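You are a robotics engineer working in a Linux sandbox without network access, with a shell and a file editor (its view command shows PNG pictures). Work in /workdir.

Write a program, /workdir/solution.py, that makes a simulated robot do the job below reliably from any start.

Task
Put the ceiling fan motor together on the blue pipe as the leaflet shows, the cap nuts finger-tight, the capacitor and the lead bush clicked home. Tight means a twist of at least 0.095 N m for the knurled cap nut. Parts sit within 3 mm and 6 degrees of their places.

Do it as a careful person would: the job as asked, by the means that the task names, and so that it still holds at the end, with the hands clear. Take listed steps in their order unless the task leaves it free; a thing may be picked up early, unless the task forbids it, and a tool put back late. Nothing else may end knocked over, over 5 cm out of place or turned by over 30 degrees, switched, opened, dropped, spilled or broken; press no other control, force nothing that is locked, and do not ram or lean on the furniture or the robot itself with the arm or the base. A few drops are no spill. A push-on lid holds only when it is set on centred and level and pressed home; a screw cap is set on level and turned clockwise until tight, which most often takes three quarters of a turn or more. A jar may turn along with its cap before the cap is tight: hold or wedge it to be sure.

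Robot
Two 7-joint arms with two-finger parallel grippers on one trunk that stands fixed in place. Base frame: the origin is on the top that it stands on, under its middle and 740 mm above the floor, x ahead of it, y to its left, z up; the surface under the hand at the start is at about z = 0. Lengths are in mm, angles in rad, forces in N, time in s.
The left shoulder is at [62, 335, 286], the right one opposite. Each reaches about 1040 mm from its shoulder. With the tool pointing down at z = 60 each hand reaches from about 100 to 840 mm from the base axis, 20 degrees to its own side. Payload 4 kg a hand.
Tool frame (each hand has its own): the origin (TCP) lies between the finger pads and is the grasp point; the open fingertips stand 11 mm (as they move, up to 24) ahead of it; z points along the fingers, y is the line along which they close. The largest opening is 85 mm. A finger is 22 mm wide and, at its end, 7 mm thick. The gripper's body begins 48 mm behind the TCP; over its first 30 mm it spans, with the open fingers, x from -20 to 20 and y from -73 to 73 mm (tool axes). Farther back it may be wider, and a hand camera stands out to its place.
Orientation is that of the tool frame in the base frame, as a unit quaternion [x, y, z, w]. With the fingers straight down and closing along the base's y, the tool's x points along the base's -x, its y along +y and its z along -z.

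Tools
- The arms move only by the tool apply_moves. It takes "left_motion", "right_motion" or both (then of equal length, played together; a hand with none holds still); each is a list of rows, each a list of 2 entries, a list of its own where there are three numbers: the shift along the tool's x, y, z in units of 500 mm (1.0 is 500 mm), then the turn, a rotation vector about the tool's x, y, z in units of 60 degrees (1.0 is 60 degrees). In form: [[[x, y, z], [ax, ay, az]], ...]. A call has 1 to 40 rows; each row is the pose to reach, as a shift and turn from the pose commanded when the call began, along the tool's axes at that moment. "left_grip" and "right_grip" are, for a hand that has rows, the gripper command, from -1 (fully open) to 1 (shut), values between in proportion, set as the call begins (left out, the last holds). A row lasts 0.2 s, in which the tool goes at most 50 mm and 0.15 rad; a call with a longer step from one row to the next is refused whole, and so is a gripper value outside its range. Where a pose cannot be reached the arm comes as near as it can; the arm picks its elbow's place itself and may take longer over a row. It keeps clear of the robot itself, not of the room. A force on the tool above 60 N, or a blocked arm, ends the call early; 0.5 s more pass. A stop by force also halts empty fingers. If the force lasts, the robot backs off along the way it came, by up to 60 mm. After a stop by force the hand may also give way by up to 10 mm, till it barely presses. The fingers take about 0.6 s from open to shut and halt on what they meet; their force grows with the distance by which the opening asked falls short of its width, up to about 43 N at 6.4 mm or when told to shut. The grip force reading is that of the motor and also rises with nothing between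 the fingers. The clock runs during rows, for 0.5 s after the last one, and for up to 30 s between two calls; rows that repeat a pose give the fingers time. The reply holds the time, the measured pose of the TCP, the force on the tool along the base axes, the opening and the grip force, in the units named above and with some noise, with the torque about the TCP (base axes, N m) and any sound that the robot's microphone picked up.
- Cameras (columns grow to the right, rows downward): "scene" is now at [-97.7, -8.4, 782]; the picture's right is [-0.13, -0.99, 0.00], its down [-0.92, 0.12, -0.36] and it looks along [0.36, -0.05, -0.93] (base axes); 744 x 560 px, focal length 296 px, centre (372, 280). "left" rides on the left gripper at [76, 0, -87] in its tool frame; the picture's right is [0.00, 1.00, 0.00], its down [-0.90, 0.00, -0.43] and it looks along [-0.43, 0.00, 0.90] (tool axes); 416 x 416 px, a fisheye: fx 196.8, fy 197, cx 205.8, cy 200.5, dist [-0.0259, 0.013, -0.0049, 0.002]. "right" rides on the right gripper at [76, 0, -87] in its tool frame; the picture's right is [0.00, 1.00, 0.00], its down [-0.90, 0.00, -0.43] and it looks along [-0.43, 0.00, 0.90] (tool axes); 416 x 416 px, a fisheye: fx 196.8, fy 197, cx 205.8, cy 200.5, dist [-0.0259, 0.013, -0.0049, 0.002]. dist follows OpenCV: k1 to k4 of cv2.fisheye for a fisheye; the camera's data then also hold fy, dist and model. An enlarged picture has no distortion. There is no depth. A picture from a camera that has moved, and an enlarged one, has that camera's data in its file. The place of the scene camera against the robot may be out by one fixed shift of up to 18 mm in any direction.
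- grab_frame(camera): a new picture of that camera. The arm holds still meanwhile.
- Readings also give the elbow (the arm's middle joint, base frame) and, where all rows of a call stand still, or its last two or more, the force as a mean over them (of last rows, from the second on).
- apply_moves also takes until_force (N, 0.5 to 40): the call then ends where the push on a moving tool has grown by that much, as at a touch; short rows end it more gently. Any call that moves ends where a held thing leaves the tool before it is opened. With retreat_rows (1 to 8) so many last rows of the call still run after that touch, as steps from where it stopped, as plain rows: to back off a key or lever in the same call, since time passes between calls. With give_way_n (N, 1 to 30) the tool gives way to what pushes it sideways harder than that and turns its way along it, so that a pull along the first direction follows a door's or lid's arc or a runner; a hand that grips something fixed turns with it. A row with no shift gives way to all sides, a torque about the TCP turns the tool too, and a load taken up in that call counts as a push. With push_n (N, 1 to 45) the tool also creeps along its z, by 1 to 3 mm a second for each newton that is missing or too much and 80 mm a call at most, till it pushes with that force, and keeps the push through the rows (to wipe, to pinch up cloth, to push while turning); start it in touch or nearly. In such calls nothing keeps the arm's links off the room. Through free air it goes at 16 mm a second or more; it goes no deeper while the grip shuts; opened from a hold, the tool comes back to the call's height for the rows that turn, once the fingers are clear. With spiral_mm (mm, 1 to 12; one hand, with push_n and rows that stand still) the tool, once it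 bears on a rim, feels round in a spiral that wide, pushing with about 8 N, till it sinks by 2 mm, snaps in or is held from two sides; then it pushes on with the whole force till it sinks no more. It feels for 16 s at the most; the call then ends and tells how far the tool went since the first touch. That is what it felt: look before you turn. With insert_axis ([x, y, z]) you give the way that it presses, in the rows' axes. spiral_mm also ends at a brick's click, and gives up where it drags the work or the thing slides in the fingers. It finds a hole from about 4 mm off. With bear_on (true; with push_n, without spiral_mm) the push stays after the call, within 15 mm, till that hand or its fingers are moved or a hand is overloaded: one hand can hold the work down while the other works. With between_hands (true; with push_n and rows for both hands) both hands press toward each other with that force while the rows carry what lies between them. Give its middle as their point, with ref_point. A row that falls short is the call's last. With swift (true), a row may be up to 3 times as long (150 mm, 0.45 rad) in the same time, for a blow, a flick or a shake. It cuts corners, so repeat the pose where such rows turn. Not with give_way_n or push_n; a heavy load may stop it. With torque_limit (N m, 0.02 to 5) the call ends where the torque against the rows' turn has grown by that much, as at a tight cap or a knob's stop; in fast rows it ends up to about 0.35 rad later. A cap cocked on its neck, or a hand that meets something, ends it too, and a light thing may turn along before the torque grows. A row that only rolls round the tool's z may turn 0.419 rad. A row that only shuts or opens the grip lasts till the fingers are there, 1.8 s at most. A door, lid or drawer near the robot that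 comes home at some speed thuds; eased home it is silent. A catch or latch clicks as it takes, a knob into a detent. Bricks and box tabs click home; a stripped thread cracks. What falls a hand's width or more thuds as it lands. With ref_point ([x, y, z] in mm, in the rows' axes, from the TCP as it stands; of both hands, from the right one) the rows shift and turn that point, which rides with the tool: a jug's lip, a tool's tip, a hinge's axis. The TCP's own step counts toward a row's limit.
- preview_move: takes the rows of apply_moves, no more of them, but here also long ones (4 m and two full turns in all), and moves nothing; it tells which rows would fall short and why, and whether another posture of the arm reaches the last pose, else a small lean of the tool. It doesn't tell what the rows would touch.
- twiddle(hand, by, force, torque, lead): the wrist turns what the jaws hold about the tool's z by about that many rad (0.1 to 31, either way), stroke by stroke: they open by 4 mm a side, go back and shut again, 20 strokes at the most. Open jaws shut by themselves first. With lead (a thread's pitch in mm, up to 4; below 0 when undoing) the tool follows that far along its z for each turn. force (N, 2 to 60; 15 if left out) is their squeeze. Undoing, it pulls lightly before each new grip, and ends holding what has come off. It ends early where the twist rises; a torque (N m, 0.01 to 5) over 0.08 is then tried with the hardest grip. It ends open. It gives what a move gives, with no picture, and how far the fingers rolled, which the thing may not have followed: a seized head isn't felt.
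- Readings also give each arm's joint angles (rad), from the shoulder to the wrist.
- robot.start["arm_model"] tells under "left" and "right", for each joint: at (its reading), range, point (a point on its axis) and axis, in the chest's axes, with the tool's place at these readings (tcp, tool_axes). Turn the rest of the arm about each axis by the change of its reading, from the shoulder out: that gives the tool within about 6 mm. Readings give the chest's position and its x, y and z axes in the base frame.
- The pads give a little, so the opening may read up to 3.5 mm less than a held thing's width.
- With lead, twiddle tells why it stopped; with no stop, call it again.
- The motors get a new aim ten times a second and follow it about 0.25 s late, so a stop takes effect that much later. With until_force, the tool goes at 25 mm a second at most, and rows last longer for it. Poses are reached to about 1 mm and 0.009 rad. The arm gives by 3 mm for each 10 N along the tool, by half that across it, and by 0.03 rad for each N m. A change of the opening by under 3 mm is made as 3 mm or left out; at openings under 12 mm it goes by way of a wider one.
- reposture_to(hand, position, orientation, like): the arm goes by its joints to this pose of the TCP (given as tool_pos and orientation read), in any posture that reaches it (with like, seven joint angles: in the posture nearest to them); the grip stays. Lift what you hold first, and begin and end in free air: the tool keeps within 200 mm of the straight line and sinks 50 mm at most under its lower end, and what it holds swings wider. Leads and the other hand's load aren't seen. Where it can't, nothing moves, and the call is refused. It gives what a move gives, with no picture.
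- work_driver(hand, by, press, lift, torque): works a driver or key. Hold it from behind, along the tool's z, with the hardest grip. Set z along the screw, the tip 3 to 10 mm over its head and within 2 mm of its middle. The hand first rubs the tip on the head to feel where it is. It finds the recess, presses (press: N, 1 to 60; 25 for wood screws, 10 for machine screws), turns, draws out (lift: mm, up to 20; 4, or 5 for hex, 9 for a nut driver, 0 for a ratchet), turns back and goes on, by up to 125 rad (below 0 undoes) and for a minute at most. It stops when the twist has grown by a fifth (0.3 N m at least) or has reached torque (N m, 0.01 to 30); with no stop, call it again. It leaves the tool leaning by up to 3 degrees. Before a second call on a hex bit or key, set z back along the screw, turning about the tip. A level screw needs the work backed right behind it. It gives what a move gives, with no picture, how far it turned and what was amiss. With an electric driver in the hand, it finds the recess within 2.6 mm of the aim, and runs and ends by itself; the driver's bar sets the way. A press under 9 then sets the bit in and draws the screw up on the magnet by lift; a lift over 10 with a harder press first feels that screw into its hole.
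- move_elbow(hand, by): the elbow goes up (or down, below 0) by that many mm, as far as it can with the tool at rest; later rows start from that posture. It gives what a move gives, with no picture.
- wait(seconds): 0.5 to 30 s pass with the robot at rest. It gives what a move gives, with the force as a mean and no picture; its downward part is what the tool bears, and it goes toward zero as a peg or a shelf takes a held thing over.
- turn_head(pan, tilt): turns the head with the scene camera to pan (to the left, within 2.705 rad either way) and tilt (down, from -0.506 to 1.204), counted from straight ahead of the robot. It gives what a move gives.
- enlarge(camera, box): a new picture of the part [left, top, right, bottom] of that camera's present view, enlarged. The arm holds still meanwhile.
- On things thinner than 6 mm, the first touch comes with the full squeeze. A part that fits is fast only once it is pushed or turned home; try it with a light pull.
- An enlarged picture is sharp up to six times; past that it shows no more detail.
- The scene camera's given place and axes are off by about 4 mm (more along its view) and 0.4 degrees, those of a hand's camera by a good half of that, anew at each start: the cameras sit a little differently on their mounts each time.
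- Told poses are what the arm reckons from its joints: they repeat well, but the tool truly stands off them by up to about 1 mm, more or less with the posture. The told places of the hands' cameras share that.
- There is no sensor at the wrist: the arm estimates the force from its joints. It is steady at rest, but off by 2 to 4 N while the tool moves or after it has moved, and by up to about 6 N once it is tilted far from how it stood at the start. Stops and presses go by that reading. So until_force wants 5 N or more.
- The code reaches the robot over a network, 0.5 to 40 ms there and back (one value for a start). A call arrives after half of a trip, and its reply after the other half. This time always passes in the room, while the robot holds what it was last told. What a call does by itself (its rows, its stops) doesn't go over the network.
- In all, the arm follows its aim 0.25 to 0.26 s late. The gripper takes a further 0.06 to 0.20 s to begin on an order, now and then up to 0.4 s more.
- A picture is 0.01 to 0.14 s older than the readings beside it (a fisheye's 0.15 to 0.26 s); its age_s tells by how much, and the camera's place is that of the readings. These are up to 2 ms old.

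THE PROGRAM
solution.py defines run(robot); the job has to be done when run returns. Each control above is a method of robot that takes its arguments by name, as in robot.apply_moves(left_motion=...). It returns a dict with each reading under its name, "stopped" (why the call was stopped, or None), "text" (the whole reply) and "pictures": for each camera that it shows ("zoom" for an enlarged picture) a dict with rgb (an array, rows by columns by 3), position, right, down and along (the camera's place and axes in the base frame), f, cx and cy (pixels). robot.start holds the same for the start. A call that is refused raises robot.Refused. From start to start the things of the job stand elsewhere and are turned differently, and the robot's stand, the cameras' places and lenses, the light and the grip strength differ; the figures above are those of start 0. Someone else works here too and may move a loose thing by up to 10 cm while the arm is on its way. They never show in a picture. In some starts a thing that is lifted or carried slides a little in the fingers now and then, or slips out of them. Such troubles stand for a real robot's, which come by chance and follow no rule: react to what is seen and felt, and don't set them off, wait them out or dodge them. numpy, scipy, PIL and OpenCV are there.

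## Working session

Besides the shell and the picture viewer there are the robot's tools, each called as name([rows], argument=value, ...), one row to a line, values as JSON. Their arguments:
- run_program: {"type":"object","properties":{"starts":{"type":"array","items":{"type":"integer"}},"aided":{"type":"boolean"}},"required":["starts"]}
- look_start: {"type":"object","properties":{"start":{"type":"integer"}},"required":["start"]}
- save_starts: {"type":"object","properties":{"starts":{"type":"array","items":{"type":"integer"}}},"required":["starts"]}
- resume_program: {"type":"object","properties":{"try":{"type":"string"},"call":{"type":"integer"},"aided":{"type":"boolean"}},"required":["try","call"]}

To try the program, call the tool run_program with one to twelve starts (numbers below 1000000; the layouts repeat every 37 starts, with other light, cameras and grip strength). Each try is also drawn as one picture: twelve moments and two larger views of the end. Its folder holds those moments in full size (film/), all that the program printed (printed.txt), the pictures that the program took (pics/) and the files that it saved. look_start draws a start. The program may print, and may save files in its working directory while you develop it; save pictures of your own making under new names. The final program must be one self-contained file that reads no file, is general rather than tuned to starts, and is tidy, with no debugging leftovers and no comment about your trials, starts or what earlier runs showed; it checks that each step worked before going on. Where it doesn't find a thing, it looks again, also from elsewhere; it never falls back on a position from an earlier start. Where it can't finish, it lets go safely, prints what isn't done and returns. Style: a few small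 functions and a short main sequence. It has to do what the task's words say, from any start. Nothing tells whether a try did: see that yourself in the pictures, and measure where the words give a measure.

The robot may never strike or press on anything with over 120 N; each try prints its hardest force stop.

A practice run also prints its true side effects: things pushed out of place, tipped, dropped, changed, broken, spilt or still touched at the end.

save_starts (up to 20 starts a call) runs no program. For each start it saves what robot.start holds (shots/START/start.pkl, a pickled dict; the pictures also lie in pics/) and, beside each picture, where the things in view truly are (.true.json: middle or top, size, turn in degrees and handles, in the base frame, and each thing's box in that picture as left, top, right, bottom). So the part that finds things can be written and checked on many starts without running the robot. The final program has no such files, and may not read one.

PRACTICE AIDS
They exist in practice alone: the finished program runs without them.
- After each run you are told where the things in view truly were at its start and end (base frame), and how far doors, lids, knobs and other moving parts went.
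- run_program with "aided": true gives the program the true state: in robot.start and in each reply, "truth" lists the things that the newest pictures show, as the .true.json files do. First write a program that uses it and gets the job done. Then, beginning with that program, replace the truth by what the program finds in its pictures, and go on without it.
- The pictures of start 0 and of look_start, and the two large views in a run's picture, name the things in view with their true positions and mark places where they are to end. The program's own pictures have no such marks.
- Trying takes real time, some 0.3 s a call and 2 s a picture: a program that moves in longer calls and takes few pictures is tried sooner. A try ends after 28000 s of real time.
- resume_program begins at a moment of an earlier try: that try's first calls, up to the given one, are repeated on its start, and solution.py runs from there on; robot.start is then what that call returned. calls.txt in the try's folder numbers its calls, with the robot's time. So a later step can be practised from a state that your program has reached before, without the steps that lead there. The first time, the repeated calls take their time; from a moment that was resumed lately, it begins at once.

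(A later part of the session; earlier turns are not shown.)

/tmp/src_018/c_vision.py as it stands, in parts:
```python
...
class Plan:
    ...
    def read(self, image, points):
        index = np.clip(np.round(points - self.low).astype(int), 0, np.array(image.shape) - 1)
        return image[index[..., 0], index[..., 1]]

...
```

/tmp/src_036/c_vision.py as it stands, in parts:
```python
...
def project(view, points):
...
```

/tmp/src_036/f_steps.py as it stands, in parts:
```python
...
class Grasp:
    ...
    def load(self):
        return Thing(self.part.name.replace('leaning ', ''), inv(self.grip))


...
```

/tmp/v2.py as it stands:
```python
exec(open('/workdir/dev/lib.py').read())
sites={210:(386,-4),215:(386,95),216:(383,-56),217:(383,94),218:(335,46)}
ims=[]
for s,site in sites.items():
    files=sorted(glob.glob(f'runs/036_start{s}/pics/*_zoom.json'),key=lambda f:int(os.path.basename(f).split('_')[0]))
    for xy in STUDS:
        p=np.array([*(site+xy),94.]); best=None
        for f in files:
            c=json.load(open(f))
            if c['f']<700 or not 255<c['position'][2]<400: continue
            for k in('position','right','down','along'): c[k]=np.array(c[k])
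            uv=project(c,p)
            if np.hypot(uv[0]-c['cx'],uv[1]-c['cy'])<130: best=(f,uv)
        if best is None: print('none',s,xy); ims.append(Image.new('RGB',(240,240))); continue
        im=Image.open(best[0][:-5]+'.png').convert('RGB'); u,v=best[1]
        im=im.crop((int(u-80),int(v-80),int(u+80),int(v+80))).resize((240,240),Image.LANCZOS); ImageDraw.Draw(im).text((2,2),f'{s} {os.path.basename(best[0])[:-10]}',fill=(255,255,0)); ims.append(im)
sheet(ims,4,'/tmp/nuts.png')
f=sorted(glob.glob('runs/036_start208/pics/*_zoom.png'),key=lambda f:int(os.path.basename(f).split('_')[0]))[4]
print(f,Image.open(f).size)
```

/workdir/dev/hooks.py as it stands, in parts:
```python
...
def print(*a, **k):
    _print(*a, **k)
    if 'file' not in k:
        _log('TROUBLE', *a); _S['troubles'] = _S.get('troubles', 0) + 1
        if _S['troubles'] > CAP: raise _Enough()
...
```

View /tmp/nuts.png

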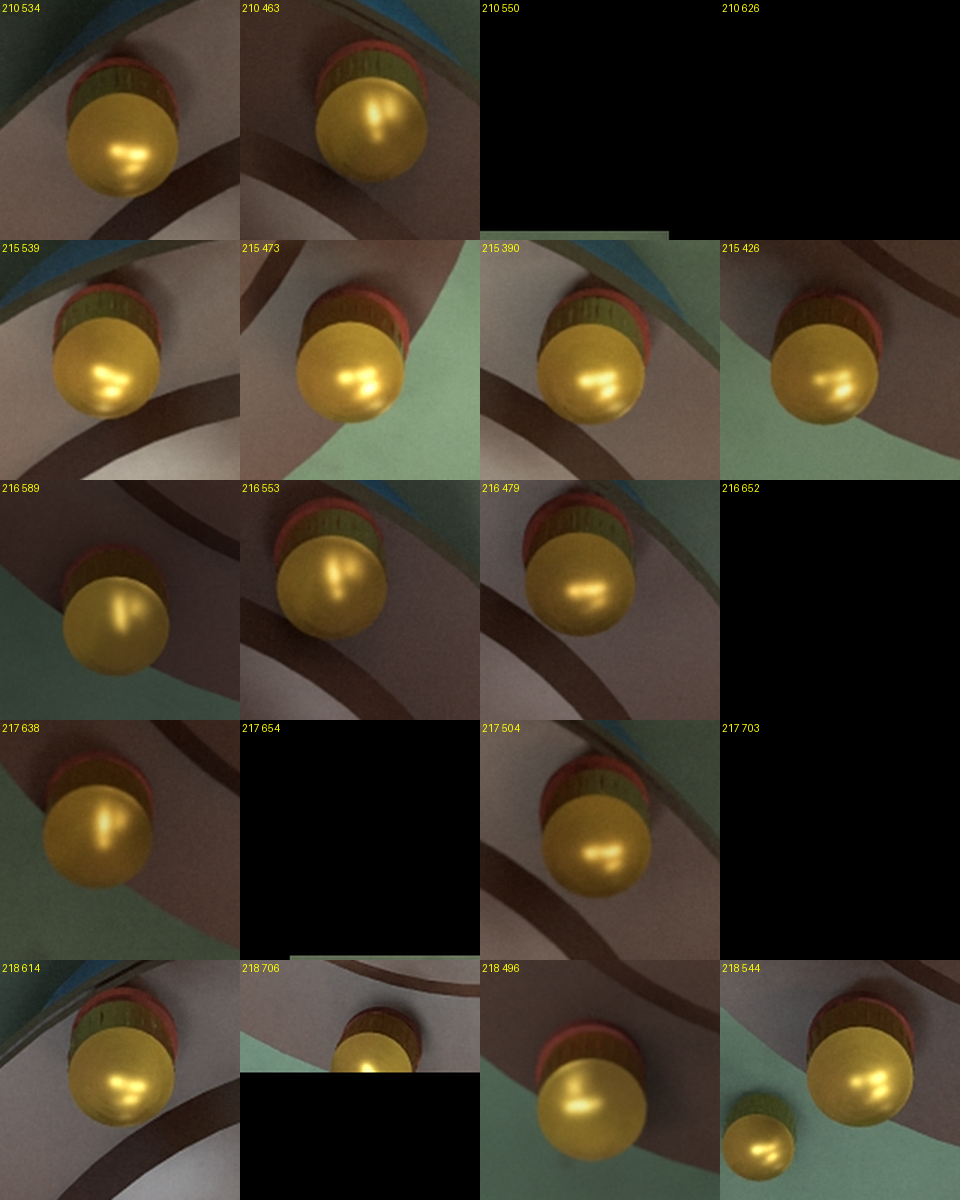

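```bash
cd /workdir; python3 - <<'E'
s=open('/tmp/v2.py').read()
s=s.replace("if np.hypot(uv[0]-c['cx'],uv[1]-c['cy'])<130","w,h=Image.open(f[:-5]+'.png').size\n            if np.hypot(uv[0]-w/2,uv[1]-h/2)<70")
s+='''
best=None
for run in range(208,220):
    for f in glob.glob(f'runs/036_start{run}/pics/*_zoom.json'):
        c=json.load(open(f))
        if c['position'][2]<700 or int(os.path.basename(f).split('_')[0])<20: continue
        for k in('position','right','down','along'): c[k]=np.array(c[k])
        uv=project(c,np.array([[620,0,30.],[700,0,240]])); 
        if run==208 and (uv>0).all() and (uv<(744,560)).all(): best=f
print(best); im=Image.open(best[:-5]+'.png'); im.resize((1488,1120),Image.LANCZOS).save('/tmp/leaf.png')
'''
open('/tmp/v2.py','w').write(s)
E
python3 /tmp/v2.py; ls /tmp/*.png | head -80 | tr '\n' ' '; ls runs | head -12
```

```text
runs/036_start208/pics/017_zoom.png (744, 560)
None
/tmp/ends.png /tmp/m.png /tmp/m0.png /tmp/m1.png /tmp/m2.png /tmp/m3.png /tmp/nuts.png /tmp/plan0.png /tmp/plan1.png /tmp/plan12.png /tmp/plan13.png /tmp/plan16.png /tmp/plan17.png /tmp/plan3.png /tmp/plan4.png /tmp/plan5.png /tmp/plan6.png /tmp/plan7.png /tmp/plan9.png 002_start0
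003_start0
004_start0
005_start12
006_start16
006_start2
007_start0
008_start18
009_start18
010_start18
011_start18
012_start18Traceback (most recent call last):
  File "/tmp/v2.py", line 30, in <module>
    print(best); im=Image.open(best[:-5]+'.png'); im.resize((1488,1120),Image.LANCZOS).save('/tmp/leaf.png')
                               ~~~~^^^^^
TypeError: 'NoneType' object is not subscriptable
```

View /tmp/nuts.png

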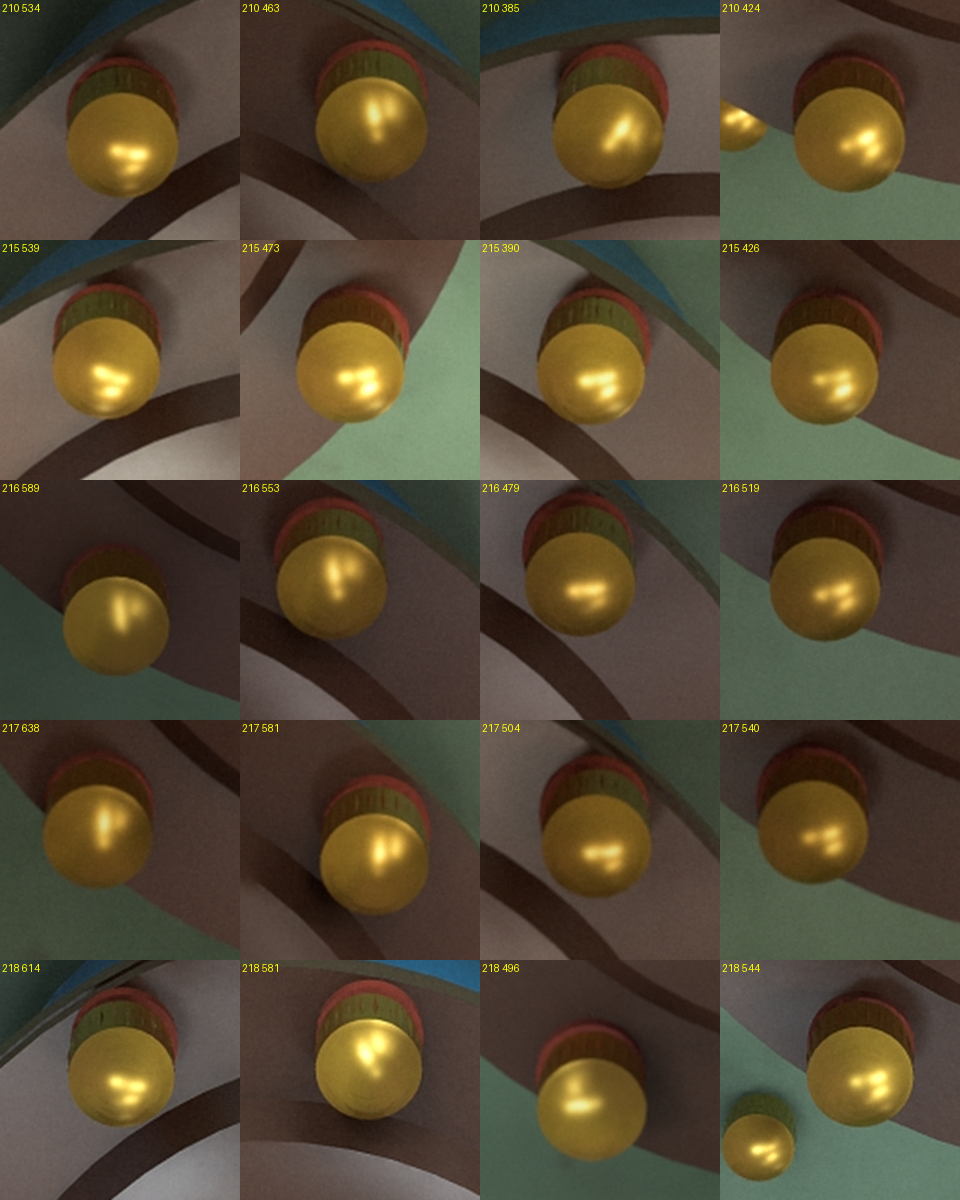

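View /tmp/leaf.png

```text
The path /tmp/leaf.png does not exist. Please provide a valid path.
```

```bash
cd /workdir; python3 - <<'E'
from PIL import Image
im=Image.open('runs/036_start208/pics/017_zoom.png'); im.resize((1488,1120),Image.LANCZOS).save('/tmp/leaf.png')
E
ls runs/002_start0 runs/002_start0/pics 2>/dev/null | head -30
```

```text
runs/002_start0:
calls.txt
film.png
pics
printed.txt
solution.py

runs/002_start0/pics:
001_zoom.png
002_zoom.png
008_zoom.png
009_zoom.png
```

View /tmp/leaf.png

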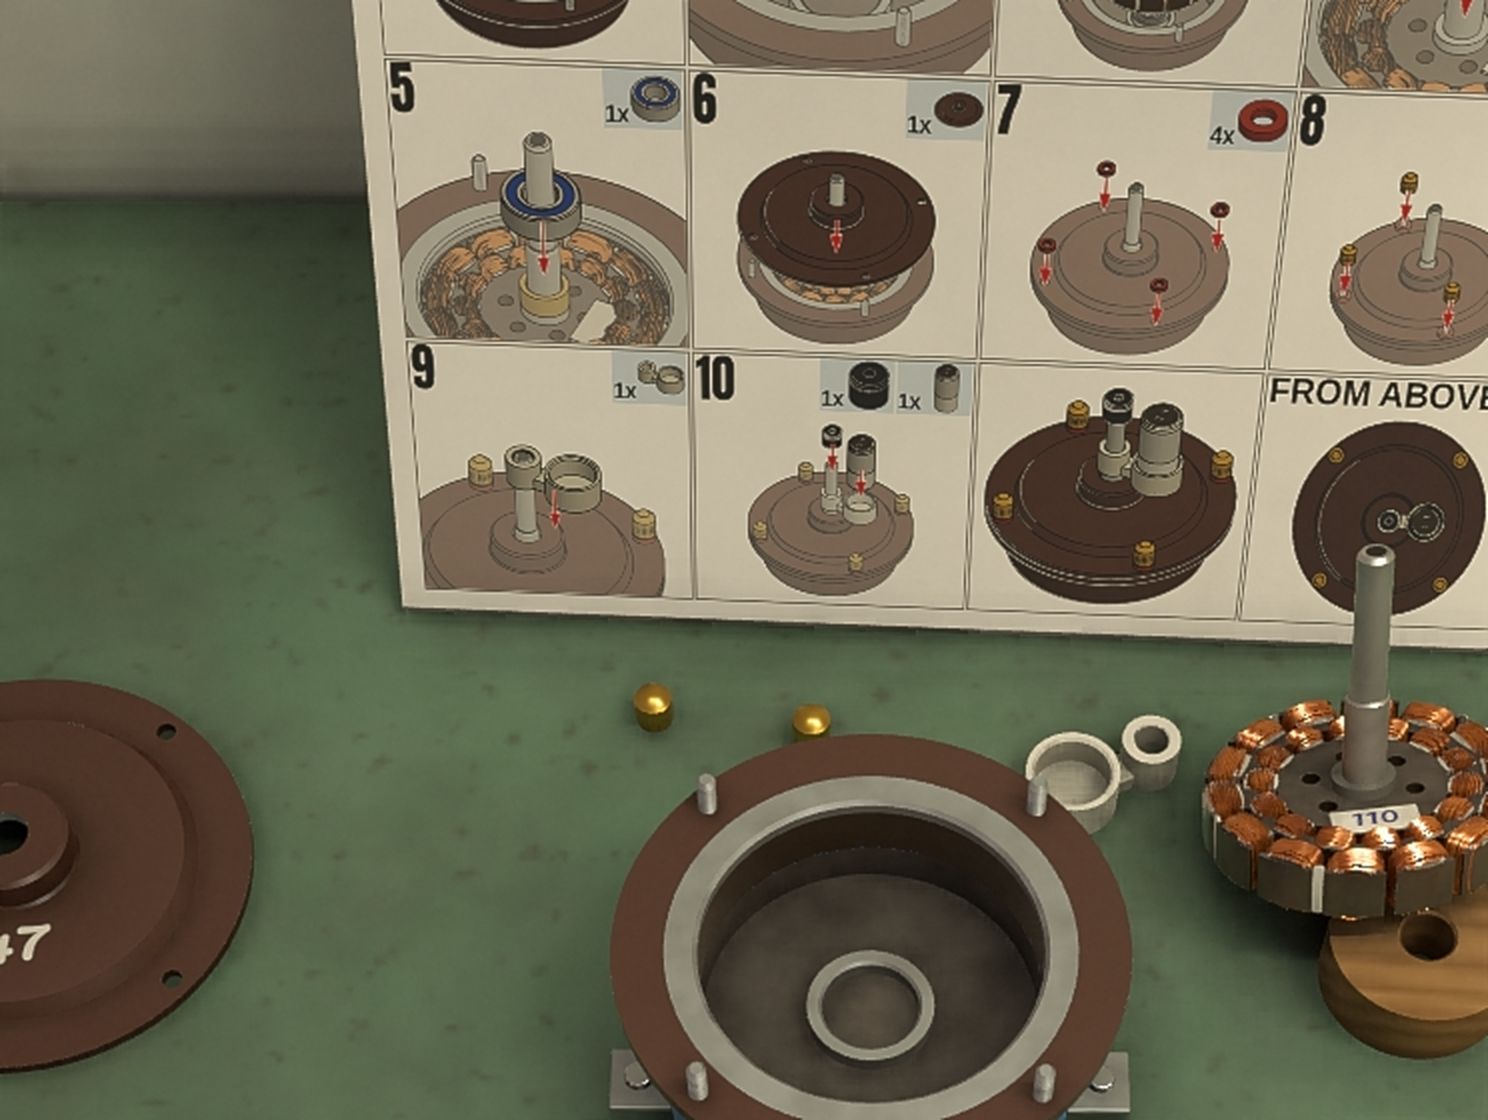

